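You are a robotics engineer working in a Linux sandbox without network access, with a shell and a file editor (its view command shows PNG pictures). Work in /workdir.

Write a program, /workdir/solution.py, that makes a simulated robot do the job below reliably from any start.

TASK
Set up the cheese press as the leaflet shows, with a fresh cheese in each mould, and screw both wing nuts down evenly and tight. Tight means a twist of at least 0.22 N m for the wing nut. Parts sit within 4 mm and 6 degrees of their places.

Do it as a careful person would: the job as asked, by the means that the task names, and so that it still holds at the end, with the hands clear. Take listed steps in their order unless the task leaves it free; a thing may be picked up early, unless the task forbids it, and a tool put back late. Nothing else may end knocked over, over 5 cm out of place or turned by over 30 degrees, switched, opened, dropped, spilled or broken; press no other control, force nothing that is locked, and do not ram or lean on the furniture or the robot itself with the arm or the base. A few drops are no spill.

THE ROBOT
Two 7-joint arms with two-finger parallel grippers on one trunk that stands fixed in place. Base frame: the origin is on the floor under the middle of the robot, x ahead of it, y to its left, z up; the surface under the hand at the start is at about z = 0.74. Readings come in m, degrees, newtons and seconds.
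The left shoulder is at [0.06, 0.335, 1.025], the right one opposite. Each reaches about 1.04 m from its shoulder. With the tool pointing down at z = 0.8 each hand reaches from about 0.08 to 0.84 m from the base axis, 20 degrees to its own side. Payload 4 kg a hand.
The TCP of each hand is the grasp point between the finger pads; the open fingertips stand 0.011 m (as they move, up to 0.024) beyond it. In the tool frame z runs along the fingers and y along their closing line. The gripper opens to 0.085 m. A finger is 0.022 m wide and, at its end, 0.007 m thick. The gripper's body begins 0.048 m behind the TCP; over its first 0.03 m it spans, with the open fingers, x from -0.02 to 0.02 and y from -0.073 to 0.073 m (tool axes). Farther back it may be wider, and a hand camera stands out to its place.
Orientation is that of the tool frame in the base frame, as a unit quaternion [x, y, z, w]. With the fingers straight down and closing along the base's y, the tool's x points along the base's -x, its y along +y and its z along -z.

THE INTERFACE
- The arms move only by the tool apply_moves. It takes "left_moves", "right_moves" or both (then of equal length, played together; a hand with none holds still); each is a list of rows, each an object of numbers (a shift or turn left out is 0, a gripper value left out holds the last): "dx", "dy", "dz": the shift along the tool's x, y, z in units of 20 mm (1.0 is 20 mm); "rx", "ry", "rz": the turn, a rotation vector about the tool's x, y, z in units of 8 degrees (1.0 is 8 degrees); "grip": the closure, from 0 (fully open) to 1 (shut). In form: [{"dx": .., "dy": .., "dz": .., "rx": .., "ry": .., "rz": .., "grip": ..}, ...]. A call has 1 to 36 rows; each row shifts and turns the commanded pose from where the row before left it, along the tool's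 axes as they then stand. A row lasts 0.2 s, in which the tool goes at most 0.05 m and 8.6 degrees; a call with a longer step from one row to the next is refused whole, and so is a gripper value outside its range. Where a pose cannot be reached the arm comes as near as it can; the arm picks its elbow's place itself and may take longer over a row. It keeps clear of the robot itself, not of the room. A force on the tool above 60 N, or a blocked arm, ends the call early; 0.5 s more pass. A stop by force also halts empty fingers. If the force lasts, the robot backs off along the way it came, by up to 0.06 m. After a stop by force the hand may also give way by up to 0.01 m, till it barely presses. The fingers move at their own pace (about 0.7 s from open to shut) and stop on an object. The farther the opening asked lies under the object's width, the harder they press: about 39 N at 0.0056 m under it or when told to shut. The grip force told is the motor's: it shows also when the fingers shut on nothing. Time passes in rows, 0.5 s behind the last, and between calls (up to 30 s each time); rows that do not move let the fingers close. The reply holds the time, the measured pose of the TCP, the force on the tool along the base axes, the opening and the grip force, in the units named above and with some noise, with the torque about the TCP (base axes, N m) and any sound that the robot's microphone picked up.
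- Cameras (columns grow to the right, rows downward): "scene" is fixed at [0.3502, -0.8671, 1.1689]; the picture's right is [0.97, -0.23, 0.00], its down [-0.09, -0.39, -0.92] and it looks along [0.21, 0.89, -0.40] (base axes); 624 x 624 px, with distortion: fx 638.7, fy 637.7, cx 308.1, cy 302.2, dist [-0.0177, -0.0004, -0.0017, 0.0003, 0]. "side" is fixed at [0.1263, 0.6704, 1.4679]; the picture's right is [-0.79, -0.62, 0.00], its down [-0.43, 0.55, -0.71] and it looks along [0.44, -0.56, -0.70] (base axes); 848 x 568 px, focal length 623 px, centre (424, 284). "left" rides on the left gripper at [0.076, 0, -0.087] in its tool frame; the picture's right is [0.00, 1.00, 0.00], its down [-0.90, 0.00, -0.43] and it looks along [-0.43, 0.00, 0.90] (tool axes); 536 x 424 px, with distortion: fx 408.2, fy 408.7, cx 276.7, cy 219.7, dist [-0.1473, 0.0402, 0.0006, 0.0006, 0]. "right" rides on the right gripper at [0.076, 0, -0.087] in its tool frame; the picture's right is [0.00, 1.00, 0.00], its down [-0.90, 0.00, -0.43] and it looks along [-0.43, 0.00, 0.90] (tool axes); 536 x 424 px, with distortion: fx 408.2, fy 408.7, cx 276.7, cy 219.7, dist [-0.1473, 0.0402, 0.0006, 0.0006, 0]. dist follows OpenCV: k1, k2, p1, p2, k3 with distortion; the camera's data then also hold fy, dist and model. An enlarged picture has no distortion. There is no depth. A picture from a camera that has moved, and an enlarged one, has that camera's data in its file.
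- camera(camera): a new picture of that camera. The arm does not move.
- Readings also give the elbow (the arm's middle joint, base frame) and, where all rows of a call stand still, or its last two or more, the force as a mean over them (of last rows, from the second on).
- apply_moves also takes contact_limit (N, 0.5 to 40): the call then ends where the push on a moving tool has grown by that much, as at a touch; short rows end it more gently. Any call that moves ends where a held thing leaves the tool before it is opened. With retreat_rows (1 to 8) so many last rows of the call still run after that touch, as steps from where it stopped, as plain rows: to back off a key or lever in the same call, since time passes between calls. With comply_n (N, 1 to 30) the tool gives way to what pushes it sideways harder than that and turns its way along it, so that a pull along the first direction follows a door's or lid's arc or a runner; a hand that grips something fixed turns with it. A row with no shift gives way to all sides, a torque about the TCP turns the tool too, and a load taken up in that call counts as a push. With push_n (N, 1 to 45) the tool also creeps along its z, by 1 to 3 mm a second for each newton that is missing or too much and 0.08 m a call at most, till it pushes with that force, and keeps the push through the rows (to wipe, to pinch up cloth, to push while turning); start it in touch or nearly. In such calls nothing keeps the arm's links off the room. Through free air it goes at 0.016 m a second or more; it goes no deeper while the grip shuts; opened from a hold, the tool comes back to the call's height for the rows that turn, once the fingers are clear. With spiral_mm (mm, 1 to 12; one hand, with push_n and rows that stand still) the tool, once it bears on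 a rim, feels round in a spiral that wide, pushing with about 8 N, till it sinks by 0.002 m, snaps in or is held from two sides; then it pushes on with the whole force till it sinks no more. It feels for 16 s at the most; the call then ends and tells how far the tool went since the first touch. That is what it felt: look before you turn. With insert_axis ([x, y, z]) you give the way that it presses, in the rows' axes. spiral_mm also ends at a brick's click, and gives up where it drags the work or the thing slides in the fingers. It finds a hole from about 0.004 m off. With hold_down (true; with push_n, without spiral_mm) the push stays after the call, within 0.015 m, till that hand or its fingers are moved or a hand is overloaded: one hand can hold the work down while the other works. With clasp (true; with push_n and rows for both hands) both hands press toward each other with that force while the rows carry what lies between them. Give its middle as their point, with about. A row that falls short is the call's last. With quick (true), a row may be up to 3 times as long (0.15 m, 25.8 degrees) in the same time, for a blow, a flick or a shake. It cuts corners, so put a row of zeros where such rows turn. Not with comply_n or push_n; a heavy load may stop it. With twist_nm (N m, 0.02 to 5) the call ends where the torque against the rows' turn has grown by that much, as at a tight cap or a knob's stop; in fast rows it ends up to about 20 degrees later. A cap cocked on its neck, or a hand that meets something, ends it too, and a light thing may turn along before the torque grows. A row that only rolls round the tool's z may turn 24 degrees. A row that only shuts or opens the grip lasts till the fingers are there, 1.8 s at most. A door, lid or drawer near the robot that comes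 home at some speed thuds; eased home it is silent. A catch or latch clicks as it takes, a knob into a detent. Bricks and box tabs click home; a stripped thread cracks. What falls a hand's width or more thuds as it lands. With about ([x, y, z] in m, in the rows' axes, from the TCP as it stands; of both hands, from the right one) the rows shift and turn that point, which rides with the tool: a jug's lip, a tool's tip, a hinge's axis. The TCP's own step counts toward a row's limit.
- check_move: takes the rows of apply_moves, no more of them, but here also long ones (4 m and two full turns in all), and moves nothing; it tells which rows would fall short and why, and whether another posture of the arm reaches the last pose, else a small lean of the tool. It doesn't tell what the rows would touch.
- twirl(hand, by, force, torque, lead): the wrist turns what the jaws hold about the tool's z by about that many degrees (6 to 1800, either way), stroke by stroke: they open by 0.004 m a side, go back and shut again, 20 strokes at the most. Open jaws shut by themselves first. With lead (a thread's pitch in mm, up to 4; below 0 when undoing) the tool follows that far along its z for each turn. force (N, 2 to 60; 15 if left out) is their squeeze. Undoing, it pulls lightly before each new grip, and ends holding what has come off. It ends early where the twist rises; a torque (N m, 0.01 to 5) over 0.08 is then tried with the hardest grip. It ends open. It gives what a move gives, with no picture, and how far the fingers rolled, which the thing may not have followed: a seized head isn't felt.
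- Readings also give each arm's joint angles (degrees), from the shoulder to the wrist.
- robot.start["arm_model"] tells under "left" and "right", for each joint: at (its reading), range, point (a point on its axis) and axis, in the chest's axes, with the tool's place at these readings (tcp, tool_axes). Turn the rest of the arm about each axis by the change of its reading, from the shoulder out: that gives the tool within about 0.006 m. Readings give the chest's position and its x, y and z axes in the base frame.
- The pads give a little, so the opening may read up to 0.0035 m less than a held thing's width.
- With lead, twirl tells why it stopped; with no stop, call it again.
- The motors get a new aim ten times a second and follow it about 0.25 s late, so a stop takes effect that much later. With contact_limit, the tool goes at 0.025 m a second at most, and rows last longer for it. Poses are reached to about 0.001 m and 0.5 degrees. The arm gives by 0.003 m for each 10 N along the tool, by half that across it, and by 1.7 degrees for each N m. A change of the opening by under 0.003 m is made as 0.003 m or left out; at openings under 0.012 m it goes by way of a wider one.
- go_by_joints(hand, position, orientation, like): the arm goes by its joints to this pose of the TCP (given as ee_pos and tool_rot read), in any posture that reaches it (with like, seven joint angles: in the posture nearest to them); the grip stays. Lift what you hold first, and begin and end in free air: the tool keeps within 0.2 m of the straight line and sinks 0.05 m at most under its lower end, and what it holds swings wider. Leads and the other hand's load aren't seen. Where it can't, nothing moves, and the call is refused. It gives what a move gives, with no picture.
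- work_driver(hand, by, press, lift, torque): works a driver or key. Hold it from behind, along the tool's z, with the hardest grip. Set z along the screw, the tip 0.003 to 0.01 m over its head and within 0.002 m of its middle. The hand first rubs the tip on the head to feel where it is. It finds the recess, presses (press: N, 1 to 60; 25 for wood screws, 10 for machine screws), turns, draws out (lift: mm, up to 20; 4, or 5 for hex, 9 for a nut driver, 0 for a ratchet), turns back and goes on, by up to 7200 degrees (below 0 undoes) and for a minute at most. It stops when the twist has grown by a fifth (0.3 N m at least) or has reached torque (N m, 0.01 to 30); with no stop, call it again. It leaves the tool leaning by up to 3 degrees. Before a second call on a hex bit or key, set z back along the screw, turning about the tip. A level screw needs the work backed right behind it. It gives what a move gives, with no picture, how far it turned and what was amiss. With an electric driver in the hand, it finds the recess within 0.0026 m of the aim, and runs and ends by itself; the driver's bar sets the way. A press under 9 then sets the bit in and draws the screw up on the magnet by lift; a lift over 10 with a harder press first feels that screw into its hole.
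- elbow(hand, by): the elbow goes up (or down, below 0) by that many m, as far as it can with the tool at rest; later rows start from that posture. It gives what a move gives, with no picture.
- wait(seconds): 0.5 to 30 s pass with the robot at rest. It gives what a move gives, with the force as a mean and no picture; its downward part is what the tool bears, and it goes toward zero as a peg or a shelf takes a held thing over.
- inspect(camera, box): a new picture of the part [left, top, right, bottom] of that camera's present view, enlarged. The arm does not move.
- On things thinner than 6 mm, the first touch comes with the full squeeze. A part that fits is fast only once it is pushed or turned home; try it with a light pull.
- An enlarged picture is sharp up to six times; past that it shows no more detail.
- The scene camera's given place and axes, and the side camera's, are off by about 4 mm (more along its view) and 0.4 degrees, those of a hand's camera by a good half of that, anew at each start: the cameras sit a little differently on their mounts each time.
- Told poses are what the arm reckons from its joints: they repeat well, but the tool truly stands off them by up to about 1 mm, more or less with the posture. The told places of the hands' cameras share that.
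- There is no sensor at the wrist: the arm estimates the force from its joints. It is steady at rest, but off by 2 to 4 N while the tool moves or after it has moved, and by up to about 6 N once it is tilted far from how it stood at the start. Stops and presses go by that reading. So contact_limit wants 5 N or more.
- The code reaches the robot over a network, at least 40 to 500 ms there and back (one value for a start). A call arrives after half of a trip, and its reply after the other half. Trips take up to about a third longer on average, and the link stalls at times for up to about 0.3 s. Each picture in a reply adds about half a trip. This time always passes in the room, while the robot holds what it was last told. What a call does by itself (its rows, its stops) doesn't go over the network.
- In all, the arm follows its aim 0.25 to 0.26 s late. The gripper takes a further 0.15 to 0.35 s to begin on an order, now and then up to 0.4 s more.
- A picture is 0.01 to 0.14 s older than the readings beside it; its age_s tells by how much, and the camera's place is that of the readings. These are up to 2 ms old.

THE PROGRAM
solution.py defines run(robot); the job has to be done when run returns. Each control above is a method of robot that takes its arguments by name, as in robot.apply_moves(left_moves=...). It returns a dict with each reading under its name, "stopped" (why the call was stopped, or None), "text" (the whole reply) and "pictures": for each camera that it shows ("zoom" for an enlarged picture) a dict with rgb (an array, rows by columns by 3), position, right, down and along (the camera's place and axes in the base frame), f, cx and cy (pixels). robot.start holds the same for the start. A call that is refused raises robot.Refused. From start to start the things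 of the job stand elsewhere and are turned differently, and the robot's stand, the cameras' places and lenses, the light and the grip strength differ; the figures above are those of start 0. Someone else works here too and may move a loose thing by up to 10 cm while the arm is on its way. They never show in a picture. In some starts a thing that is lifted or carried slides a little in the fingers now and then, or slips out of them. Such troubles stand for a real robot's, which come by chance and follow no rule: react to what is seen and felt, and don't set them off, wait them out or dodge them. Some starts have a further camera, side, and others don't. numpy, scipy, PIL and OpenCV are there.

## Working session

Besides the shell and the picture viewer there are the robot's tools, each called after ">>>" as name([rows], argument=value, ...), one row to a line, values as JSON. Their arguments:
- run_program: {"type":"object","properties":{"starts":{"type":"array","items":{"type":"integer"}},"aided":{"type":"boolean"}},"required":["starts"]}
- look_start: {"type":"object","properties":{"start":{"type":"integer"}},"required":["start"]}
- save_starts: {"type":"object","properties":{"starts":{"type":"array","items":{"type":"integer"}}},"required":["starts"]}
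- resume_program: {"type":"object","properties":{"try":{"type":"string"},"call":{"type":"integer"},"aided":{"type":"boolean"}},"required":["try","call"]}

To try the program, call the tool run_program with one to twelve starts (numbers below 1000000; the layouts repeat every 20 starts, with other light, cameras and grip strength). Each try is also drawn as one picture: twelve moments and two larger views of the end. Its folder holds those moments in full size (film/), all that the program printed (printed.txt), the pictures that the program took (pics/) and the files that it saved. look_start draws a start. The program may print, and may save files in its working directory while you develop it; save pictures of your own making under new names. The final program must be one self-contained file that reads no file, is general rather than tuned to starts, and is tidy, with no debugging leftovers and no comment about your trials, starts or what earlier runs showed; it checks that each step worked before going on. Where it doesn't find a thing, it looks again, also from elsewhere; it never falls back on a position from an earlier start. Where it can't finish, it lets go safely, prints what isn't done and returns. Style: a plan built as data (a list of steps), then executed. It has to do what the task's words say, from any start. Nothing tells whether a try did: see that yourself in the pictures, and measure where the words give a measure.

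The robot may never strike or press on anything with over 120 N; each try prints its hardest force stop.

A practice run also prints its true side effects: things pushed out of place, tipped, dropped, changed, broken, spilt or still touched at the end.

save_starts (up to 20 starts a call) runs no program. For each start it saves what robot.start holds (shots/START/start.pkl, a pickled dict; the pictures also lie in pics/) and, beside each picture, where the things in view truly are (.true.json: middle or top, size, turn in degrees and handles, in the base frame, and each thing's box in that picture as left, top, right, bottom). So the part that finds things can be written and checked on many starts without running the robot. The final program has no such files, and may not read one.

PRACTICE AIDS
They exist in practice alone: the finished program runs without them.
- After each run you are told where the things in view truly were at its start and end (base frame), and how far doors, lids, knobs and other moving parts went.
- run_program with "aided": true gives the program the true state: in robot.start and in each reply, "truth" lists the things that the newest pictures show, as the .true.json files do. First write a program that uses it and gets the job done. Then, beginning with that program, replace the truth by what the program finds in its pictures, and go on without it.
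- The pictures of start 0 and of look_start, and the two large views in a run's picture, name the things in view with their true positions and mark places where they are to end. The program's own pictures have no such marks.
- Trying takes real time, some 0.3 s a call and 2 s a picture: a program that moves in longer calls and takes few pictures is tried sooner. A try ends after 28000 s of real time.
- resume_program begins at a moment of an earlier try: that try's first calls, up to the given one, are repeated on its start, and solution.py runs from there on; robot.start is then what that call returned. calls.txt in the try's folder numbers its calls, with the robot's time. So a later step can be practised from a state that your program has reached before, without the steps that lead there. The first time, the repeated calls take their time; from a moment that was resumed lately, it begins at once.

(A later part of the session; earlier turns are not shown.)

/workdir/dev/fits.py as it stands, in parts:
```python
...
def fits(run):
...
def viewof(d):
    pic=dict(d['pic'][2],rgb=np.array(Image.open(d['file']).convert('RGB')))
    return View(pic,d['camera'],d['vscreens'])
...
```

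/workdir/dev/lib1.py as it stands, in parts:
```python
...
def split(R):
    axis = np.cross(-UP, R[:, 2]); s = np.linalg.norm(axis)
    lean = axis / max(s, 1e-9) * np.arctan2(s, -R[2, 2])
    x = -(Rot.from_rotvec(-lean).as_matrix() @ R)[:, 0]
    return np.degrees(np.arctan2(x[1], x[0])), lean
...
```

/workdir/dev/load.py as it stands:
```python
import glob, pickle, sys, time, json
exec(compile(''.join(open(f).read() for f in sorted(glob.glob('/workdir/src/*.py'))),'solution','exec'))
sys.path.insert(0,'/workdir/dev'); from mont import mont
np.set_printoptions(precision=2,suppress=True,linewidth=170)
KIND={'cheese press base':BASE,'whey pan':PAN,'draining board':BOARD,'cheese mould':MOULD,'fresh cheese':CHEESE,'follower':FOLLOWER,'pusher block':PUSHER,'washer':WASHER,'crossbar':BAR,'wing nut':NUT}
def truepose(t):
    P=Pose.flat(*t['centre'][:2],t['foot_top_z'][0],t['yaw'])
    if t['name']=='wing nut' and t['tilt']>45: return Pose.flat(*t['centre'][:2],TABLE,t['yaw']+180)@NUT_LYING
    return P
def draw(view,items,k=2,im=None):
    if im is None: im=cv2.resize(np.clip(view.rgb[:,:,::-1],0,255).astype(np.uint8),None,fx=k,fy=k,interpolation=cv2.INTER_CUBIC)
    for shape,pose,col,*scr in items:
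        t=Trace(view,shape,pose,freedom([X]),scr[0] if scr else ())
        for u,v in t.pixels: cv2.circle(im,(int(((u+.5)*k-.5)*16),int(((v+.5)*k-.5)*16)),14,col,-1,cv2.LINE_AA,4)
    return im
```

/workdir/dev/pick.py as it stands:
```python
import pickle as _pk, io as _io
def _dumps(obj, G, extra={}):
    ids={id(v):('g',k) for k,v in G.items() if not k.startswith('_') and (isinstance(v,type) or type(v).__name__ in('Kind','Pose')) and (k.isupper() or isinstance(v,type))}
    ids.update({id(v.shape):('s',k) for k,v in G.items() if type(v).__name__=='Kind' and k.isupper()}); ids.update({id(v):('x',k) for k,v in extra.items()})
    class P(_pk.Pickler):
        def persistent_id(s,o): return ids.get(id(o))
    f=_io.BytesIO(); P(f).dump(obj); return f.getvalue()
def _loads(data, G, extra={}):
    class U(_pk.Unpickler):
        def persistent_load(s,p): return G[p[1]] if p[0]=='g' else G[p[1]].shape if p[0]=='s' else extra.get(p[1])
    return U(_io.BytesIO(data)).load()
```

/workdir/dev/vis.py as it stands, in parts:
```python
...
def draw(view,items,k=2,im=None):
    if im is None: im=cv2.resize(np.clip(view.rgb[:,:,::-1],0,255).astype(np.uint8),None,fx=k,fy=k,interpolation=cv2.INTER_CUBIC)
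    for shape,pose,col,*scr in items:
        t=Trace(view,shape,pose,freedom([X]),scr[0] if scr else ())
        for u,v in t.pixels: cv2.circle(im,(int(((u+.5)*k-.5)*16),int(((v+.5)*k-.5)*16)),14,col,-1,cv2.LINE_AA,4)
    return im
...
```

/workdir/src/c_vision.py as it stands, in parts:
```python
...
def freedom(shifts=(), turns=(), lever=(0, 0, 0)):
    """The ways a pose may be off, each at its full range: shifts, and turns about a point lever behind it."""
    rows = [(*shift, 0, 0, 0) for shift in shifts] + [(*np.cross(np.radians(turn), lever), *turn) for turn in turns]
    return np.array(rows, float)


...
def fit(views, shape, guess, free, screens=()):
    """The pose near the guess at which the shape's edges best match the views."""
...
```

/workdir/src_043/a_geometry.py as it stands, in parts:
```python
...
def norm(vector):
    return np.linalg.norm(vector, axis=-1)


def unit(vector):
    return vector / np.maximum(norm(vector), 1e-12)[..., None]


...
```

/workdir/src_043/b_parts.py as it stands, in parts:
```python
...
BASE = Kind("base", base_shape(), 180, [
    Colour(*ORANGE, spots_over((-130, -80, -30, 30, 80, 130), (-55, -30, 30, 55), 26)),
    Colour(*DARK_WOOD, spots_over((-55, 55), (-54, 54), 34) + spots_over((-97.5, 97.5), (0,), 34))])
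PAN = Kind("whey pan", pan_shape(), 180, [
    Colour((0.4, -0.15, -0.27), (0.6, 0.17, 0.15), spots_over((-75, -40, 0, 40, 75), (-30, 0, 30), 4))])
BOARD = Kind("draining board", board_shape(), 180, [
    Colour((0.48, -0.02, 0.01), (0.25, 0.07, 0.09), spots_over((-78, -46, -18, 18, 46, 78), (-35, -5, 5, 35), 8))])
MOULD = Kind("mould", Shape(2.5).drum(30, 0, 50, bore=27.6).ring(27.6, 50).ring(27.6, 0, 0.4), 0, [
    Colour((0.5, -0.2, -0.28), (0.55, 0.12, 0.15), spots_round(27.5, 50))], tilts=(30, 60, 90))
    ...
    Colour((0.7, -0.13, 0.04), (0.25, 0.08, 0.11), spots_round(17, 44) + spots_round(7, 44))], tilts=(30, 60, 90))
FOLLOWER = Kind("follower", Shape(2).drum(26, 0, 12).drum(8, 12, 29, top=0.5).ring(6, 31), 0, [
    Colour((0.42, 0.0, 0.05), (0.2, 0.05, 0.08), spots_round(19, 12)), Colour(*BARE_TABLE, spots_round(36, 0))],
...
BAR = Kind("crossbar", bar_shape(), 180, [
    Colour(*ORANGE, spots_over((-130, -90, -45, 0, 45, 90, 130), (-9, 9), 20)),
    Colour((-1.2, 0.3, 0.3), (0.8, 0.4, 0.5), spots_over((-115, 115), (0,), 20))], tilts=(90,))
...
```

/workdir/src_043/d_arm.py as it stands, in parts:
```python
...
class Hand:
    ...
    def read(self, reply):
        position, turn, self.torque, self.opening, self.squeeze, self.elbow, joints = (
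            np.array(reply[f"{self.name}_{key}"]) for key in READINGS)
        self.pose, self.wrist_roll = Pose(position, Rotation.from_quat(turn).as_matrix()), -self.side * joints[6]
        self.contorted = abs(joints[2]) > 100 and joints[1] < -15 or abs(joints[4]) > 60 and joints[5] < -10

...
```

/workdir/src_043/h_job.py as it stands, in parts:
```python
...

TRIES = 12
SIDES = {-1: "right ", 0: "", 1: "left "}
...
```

```bash
cd /workdir; r=043_start103; n=$(grep -n "DONE 1 " runs/$r/log.txt | head -1 | cut -d: -f1); sed -n "$n,+52p" runs/$r/log.txt | cut -c1-150
```

```text
49 120s DONE 1 fit the whey pan cpu 47
49 120s  pick draining board left cost 0.1 (478 -37 781) yaw 148 lean 0 -> (644 59 811) yaw 136 lean 0 fine
51 124s    #17 locate draining board q 0.45 seen 0.75 doubt 0.14 dist 182 moved (-0.8 0.1 0.0) (0.0 0.0 0.1) 
51 124s    #17 locate draining board q 0.45 seen 0.75 doubt 0.14 dist 182 moved (-0.8 0.1 0.0) (0.0 0.0 0.1) 
52 128s    feel off (-0.6 -0.0 0.0) rot (0.2 0.2 -0.3) F [ 3.5 -1.3  1.3]
55 132s    held 0.0133 34.4
57 136s    #18 check_hold draining board q 0.43 seen 0.56 doubt 0.27 dist 144 moved (0.4 -0.3 -1.2) (-0.1 -0.1 -4.3) 
57 136s    #18 check_hold draining board q 0.51 seen 0.56 doubt 0.26 dist 144 moved (0.2 -0.1 -1.6) (-0.4 -0.4 -4.7) 
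57 136s    #18 check_hold draining board q 0.52 seen 0.56 doubt 0.26 dist 146 moved (0.6 -0.5 1.4) (-0.4 -0.4 -4.7) 
57 136s    #18 locate whey pan q 0.60 seen 0.23 doubt 0.40 dist 158 moved (-2.4 -4.4 0.0) (0.0 0.0 -0.1) 
59 141s    feel off (1.0 0.1 2.6) rot (-0.8 0.1 0.3) F [ 3.  -0.8  4. ]
60 141s    #19 check_hold draining board q 0.49 seen 0.54 doubt 0.27 dist 145 moved (0.4 -0.5 1.1) (-0.2 -0.2 -1.6) 
60 141s    #19 check_hold draining board q 0.44 seen 0.55 doubt 0.31 dist 145 moved (0.3 -0.7 0.4) (-0.7 -0.8 -1.4) 
60 141s    #19 check_hold draining board q 0.45 seen 0.55 doubt 0.30 dist 146 moved (1.0 -1.1 1.3) (-1.4 -1.7 -6.1) 
60 141s TROUBLE Trouble the draining board stays 4.4 mm above its place
63 145s    #20 check_hold draining board q 0.52 seen 0.55 doubt 0.26 dist 144 moved (-0.3 0.1 -0.8) (-0.3 -0.4 0.0) 
63 145s    #20 check_hold draining board q 0.53 seen 0.55 doubt 0.26 dist 144 moved (-0.2 0.2 -1.0) (-0.4 -0.5 0.0) 
63 145s    #20 check_hold draining board q 0.53 seen 0.56 doubt 0.25 dist 146 moved (0.8 -0.7 1.4) (-1.0 -1.2 -6.3) 
63 145s    #20 locate whey pan q 0.63 seen 0.29 doubt 0.25 dist 167 moved (-1.1 -3.6 0.0) (0.0 0.0 -0.4) 
64 149s    feel off (0.5 0.5 3.1) rot (-0.7 0.1 0.0) F [0.8 0.3 5.3]
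65 149s    #21 check_hold draining board q 0.48 seen 0.55 doubt 0.28 dist 144 moved (0.5 -0.6 -0.7) (-1.1 -1.5 -0.6) 
65 149s    #21 check_hold draining board q 0.45 seen 0.56 doubt 0.34 dist 144 moved (1.6 -1.1 -2.2) (-3.9 -5.1 -0.0) 
65 149s    #21 check_hold draining board q 0.49 seen 0.53 doubt 0.35 dist 146 moved (1.5 -1.5 0.8) (-2.7 -3.4 -6.8) 
65 149s TROUBLE Trouble the draining board stays 4.9 mm above its place
68 153s    #22 check_hold draining board q 0.52 seen 0.55 doubt 0.24 dist 145 moved (-0.2 0.4 0.3) (0.4 0.6 0.0) 
68 153s    #22 check_hold draining board q 0.52 seen 0.55 doubt 0.26 dist 145 moved (-0.2 0.4 0.4) (0.5 0.6 0.0) 
68 153s    #22 check_hold draining board q 0.52 seen 0.56 doubt 0.25 dist 146 moved (1.1 -1.0 1.3) (-1.7 -1.7 -6.9) 
68 153s    #22 locate whey pan q 0.64 seen 0.28 doubt 0.36 dist 168 moved (0.7 3.3 0.0) (0.0 0.0 0.0) 
69 157s    feel off (0.7 0.0 3.4) rot (-0.5 0.3 -0.2) F [2.3 0.5 3.2]
70 157s    #23 check_hold draining board q 0.53 seen 0.53 doubt 0.25 dist 145 moved (0.4 -0.4 0.8) (-0.3 -0.3 -0.7) 
70 157s    #23 check_hold draining board q 0.53 seen 0.55 doubt 0.24 dist 145 moved (0.5 -0.4 0.9) (-0.3 -0.4 -0.7) 
70 157s    #23 check_hold draining board q 0.48 seen 0.54 doubt 0.28 dist 146 moved (1.3 -1.5 1.5) (-2.2 -2.4 -7.5) 
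70 157s TROUBLE Trouble the draining board stays 4.4 mm above its place
73 161s    #24 check_hold draining board q 0.51 seen 0.55 doubt 0.26 dist 144 moved (-0.1 0.0 -0.6) (-0.4 -0.5 0.3) 
73 161s    #24 check_hold draining board q 0.52 seen 0.54 doubt 0.26 dist 144 moved (-0.1 0.1 -0.7) (-0.4 -0.6 0.3) 
73 161s    #24 check_hold draining board q 0.52 seen 0.55 doubt 0.27 dist 146 moved (1.4 -1.2 1.3) (-2.3 -2.5 -7.3) 
73 161s    #24 locate whey pan q 0.63 seen 0.27 doubt 0.36 dist 167 moved (1.4 4.6 0.0) (0.0 0.0 -0.1) 
74 164s    feel off (0.6 0.2 -0.2) rot (0.0 0.1 0.1) F [ 3.1 -1.5 -2.1]
75 164s    #25 check_hold draining board q 0.56 seen 0.54 doubt 0.25 dist 144 moved (0.2 -0.0 1.0) (0.6 0.8 -0.2) 
75 164s    #25 check_hold draining board q 0.56 seen 0.54 doubt 0.25 dist 144 moved (0.3 -0.1 1.1) (0.7 0.9 -0.2) 
75 164s    #25 check_hold draining board q 0.57 seen 0.55 doubt 0.25 dist 146 moved (1.7 -1.3 2.4) (-1.7 -1.5 -7.5) 
76 167s    feel off (0.2 0.3 -0.1) rot (0.0 0.1 -0.0) F [ 1.1 -1.8 -2.6]
77 167s    #26 check_hold draining board q 0.50 seen 0.51 doubt 0.28 dist 143 moved (0.1 -0.1 -0.5) (-0.8 -1.1 0.1) 
77 167s    #26 check_hold draining board q 0.51 seen 0.50 doubt 0.29 dist 143 moved (0.1 -0.1 -0.7) (-0.9 -1.2 0.1) 
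77 167s    #26 check_hold draining board q 0.48 seen 0.50 doubt 0.32 dist 146 moved (1.6 -1.4 1.8) (-2.4 -2.4 -7.5) 
77 167s    #26 centre base q 0.36 seen 0.20 doubt 0.28 dist 168 moved (0.0 -0.1 0.0) (0.0 0.0 0.4) 
79 170s    feel off (0.2 0.1 -0.1) rot (0.0 0.1 -0.0) F [ 1.8 -2.1 -0.7]
79 170s  centre (1.2 -0.7 -0.1)
83 174s    #27 examine draining board q 0.57 seen 0.67 doubt 0.32 dist 169 moved (-1.5 1.0 -1.9) (0.5 -0.6 -0.0) 
83 174s    #27 examine draining board q 0.48 seen 0.69 doubt 0.14 dist 169 moved (-1.1 0.6 0.0) (0.0 0.0 0.3) 
83 174s    #27 locate draining board q 0.48 seen 0.69 doubt 0.14 dist 169 moved (-1.2 0.6 0.0) (0.0 0.0 0.3) 
83 174s    #27 locate draining board q 0.48 seen 0.70 doubt 0.14 dist 169 moved (-1.1 0.6 0.0) (0.0 0.0 0.3) 
83 174s DONE 2 fit the draining board cpu 56
```

```bash
cd /workdir; sed -i 's/\.ring(6, 31), 0, \[/.ring(6, 31, 2.0), 0, [/' src/b_parts.py; grep -n "ring(6, 31" src/b_parts.py; cat > /tmp/v2.py <<'EOF'
exec(open('/workdir/dev/fits.py').read())
F=fits('043_start103'); ims=[]
for n in (18,20,22,24):
    d=[d for d in F if d['n']==n and d['who']=='locate'][0]; v=viewof(d)
    ims.append(draw(v,[(PAN.shape,d['guess'],(0,0,255),d['screens']),(PAN.shape,d['fit'].pose,(0,255,0),d['screens'])],k=2)[:600])
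cv2.imwrite('/tmp/v2.png',np.vstack([np.hstack(ims[:2]),np.hstack(ims[2:])]))
EOF
python /tmp/v2.py
```

```text
120:FOLLOWER = Kind("follower", Shape(2).drum(26, 0, 12).drum(8, 12, 29, top=0.5).ring(6, 31, 2.0), 0, [
```

View /tmp/v2.png

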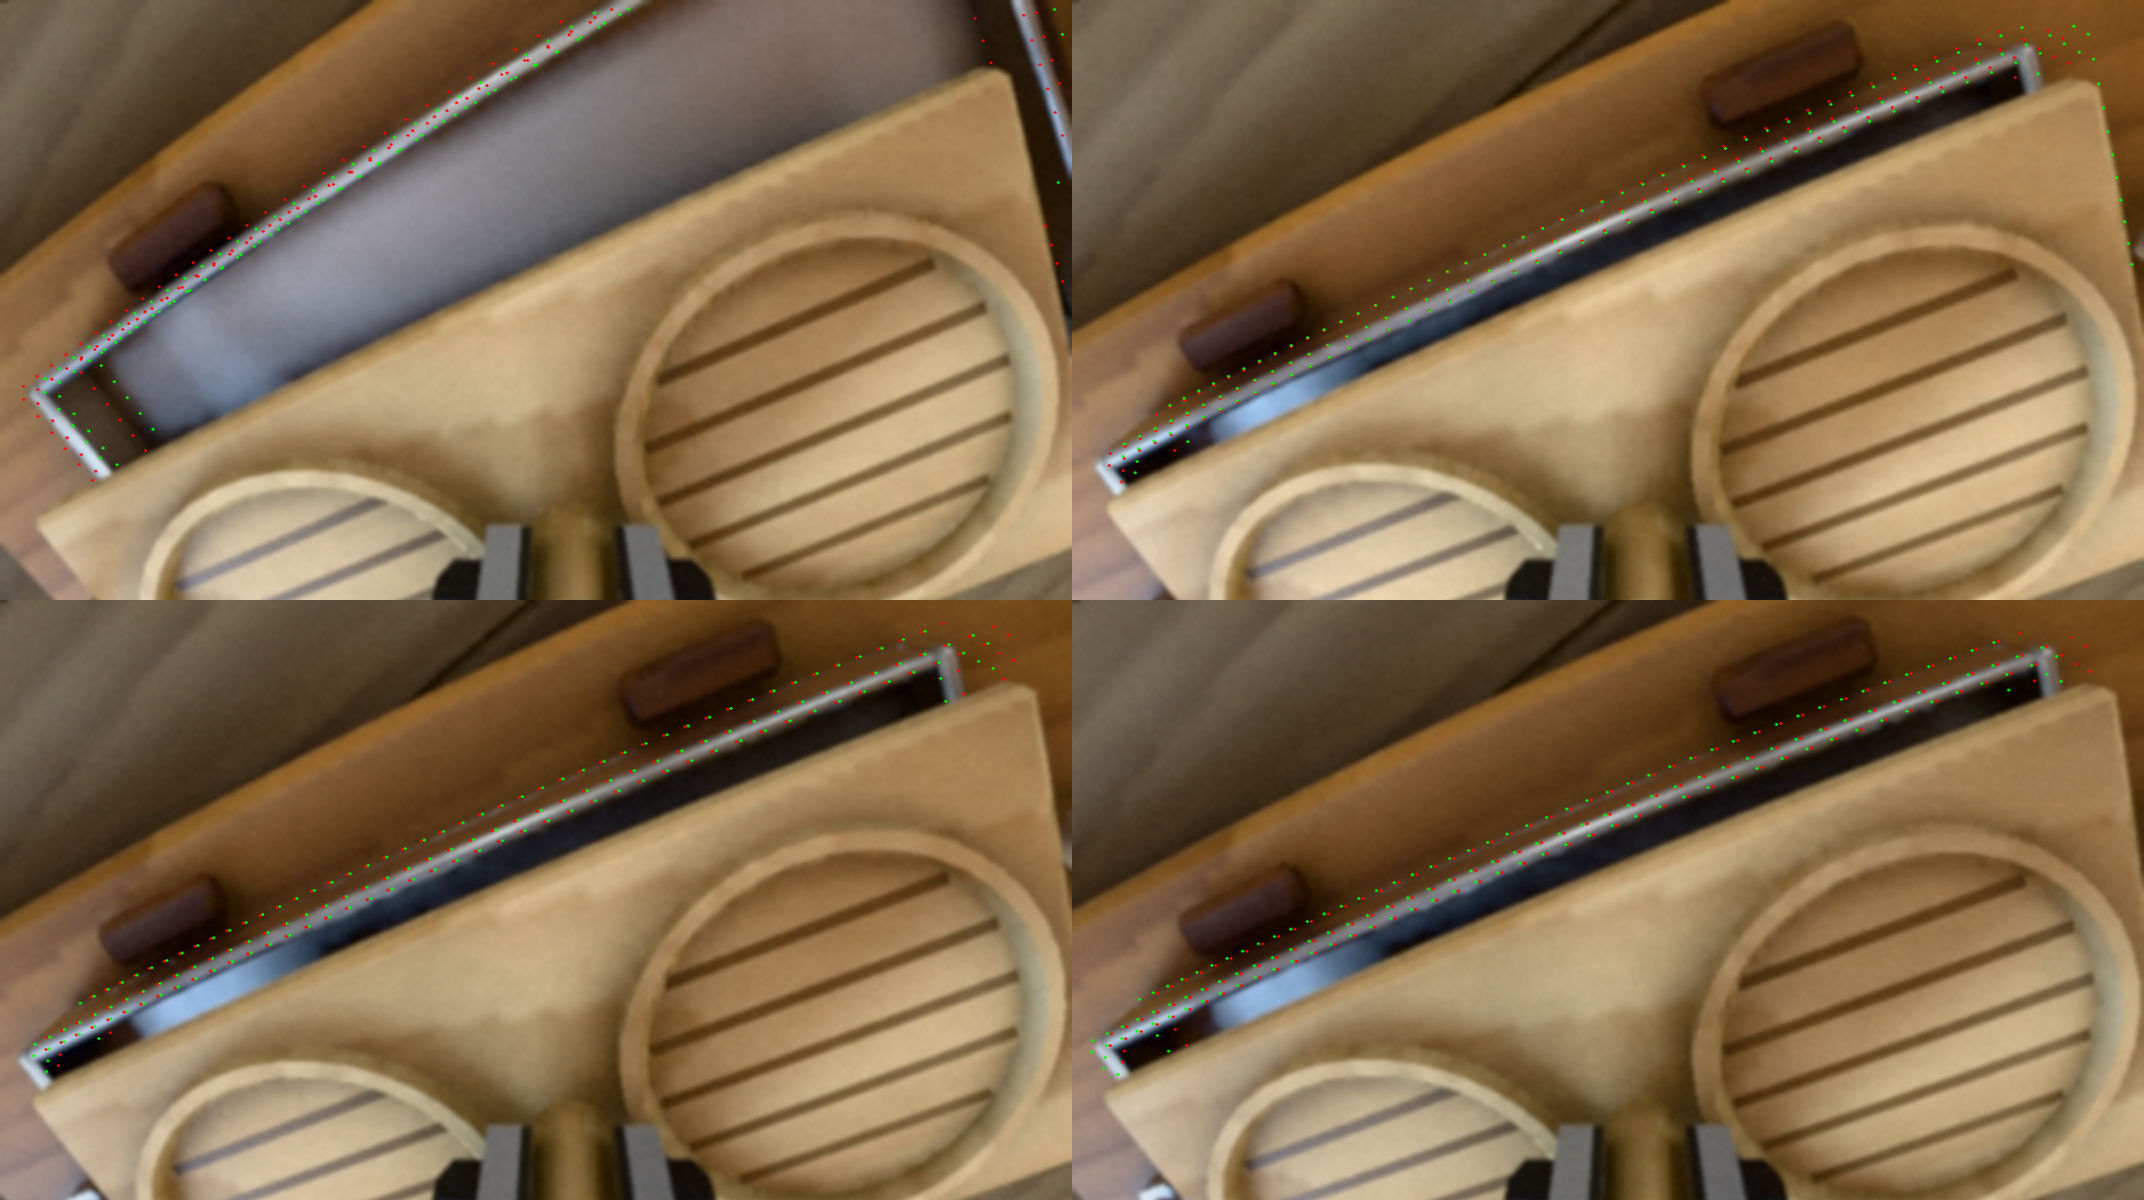

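```bash
cd /workdir; cat > /tmp/k4.py <<'EOF'
exec(open('/workdir/dev/fits.py').read())
import collections
out=[]
runs=sorted(x.split('/')[-1] for x in glob.glob('/workdir/runs/0[34][813]_*') if x.split('/')[-1][:3] in('038','041','043'))[int(sys.argv[1])::2]
for run in runs:
    try: F=[d for d in fits(run) if d['who']=='locate' and d['file'] and d['kind'] in (PAN,BASE,BOARD,BAR,MOULD)]
    except Exception as e: print(run,'err',e); continue
    seen=set()
    for d in F:
        if (d['n'],d['kind']) in seen or d['guess'].tilt>5: continue
        seen.add((d['n'],d['kind'])); v=viewof(d); s=d['shape']; t=d['truth']
        ray=unit(d['guess'](s.middle)-v.camera.p); along=v.camera.R[:,2]
        row=dict(run=run,n=d['n'],kind=d['kind'].name,held=len(d['vscreens'])>1,guess=d['guess'](s.middle),truth=np.array(t['centre']) if t else None,along=along)
        for name,free in (('plain',d['free']),('z',np.vstack([d['free'],freedom([0.002*along])]))):
            r=fit([v],s,d['guess'],free,d['screens']); row[name]=(r.quality,r.pose(s.middle),r.doubt,r.seen)
        out.append(row)
pickle.dump(out,open('/tmp/k4_%s.pkl'%sys.argv[1],'wb'))
EOF
export OMP_NUM_THREADS=1; time (python /tmp/k4.py 0 & python /tmp/k4.py 1; wait)
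cat > /tmp/k5.py <<'EOF'
import pickle,numpy as np
np.set_printoptions(precision=1,suppress=True)
R=sum([pickle.load(open('/tmp/k4_%d.pkl'%i,'rb')) for i in (0,1)],[])
for r in R:
    p=r['z'][1]; dz=p[2]-r['guess'][2]; r['dz']=dz; r['zb']=p-r['along']*dz/r['along'][2]
for kind in sorted({r['kind'] for r in R}):
  for held in (False,True):
    c=[r for r in R if r['kind']==kind and r['held']==held and r['truth'] is not None and np.linalg.norm((r['guess']-r['truth'])[:2])<.008]
    if not c: continue
    e=lambda f:np.array([np.linalg.norm((f(r)-r['truth'])[:2])*1000 for r in c])
    st=lambda x:'mean %.2f p90 %.2f max %.1f'%(x.mean(),np.quantile(x,.9),x.max())
    print(kind,held,len(c),'| plain',st(e(lambda r:r['plain'][1])),'| z',st(e(lambda r:r['z'][1])),'| zback',st(e(lambda r:r['zb'])),'| q %.2f %.2f'%(np.mean([r['plain'][0] for r in c]),np.mean([r['z'][0] for r in c])),'dz %.1f+-%.1f'%(1000*np.mean([r['dz'] for r in c]),1000*np.std([r['dz'] for r in c])))
for r in R:
    if np.linalg.norm((r['zb']-r['plain'][1])[:2])>.002: print(r['run'],r['n'],r['kind'],r['held'],'q %.2f %.2f'%(r['plain'][0],r['z'][0]),'dz %.1f'%(r['dz']*1000),'moved',(r['plain'][1]-r['guess'])[:2]*1000,(r['zb']-r['guess'])[:2]*1000,'true',(r['truth']-r['guess'])[:2]*1000 if r['truth'] is not None else '')
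EOF
python /tmp/k5.py
```

```text
base True 80 | plain mean 1.10 p90 1.78 max 3.4 | z mean 0.99 p90 1.67 max 2.7 | zback mean 0.99 p90 1.68 max 2.7 | q 0.53 0.55 dz -0.6+-0.8
crossbar False 54 | plain mean 0.92 p90 1.71 max 1.9 | z mean 0.89 p90 1.51 max 2.0 | zback mean 0.89 p90 1.60 max 2.0 | q 0.72 0.78 dz -0.8+-0.5
crossbar True 46 | plain mean 0.97 p90 1.66 max 2.0 | z mean 1.01 p90 1.68 max 2.1 | zback mean 0.96 p90 1.72 max 2.0 | q 0.65 0.73 dz -0.8+-0.8
draining board False 53 | plain mean 0.98 p90 1.64 max 2.1 | z mean 1.05 p90 1.77 max 2.0 | zback mean 0.93 p90 1.49 max 2.1 | q 0.56 0.59 dz -0.8+-0.4
draining board True 51 | plain mean 0.98 p90 1.80 max 2.7 | z mean 0.94 p90 1.72 max 2.7 | zback mean 0.96 p90 1.86 max 2.6 | q 0.59 0.62 dz -1.0+-0.7
mould False 94 | plain mean 0.88 p90 1.46 max 2.0 | z mean 0.86 p90 1.50 max 2.0 | zback mean 0.87 p90 1.50 max 2.0 | q 0.66 0.70 dz -0.1+-0.4
mould True 100 | plain mean 0.88 p90 1.58 max 1.9 | z mean 0.85 p90 1.54 max 2.0 | zback mean 0.90 p90 1.59 max 2.0 | q 0.70 0.71 dz 0.3+-0.4
whey pan False 48 | plain mean 0.83 p90 1.46 max 2.5 | z mean 1.04 p90 2.00 max 3.7 | zback mean 0.94 p90 1.86 max 3.0 | q 0.59 0.67 dz -1.0+-0.5
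whey pan True 25 | plain mean 1.41 p90 2.05 max 3.3 | z mean 1.35 p90 1.96 max 3.3 | zback mean 1.19 p90 1.80 max 3.2 | q 0.67 0.68 dz -0.4+-0.4
038_start66 16 whey pan False q 0.60 0.66 dz -1.5 moved [-0.   1.4] [-0.5  3.9] true [0.1 0.9]
041_start61 13 whey pan False q 0.16 0.13 dz 0.4 moved [-3.  2.] [-4.9  4.7] true [-18.   78.9]
043_start102 12 whey pan False q 0.10 0.10 dz -0.3 moved [ 0.6 -2.5] [-8.  -4.3] true 
043_start110 12 whey pan False q 0.55 0.70 dz -1.6 moved [-1.  3.] [-0.8 -0.8] true 
043_start110 23 draining board True q 0.51 0.51 dz -0.3 moved [-2.2  0.4] [1.1 0.2] true 
038_start73 14 base True q 0.46 0.54 dz -1.6 moved [ 2.8 -0. ] [-0.4 -0.7] true [ 0.  -1.1]
041_start79 12 whey pan False q 0.58 0.69 dz -1.7 moved [-1.9  0.9] [-1.9  3.4] true [-0.5  0.8]
043_start101 18 whey pan True q 0.68 0.68 dz -0.1 moved [ 1.9 -1.6] [-0.4 -1.7] true 
043_start103 18 whey pan True q 0.60 0.62 dz -1.8 moved [-2.4 -4.4] [-0.6  0. ] true 
043_start103 20 whey pan True q 0.63 0.63 dz -0.8 moved [-1.1 -3.6] [1.1 4.1] true 
043_start103 22 whey pan True q 0.64 0.62 dz 0.1 moved [0.7 3.3] [-0.1 -0.1] true 
043_start107 16 whey pan False q 0.51 0.64 dz -1.2 moved [1.3 0.3] [ 1.7 -3.3] true 
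043_start107 27 draining board True q 0.53 0.51 dz -0.3 moved [-2.   0.7] [1.6 0.8] true 
043_start109 23 mould False q 0.11 0.11 dz -0.9 moved [-0.7  0.1] [-3.2  9.8] true 
043_start111 14 base True q 0.52 0.50 dz -2.1 moved [-0.   0.7] [-1.3 -0.9] true 
real	1m53.202s
user	3m11.582s
sys	0m2.875s
```

```bash
cd /workdir; sed -i 's/^TRIES = 12/TRIES = 16/' src/h_job.py; awk 'length>120{print FILENAME": "FNR}' src/*.py; python dev/build.py; cp -r src src_044; df -h /workdir | tail -1
```

```text
/dev/vda        252G  7.3G   74G   9% /
```

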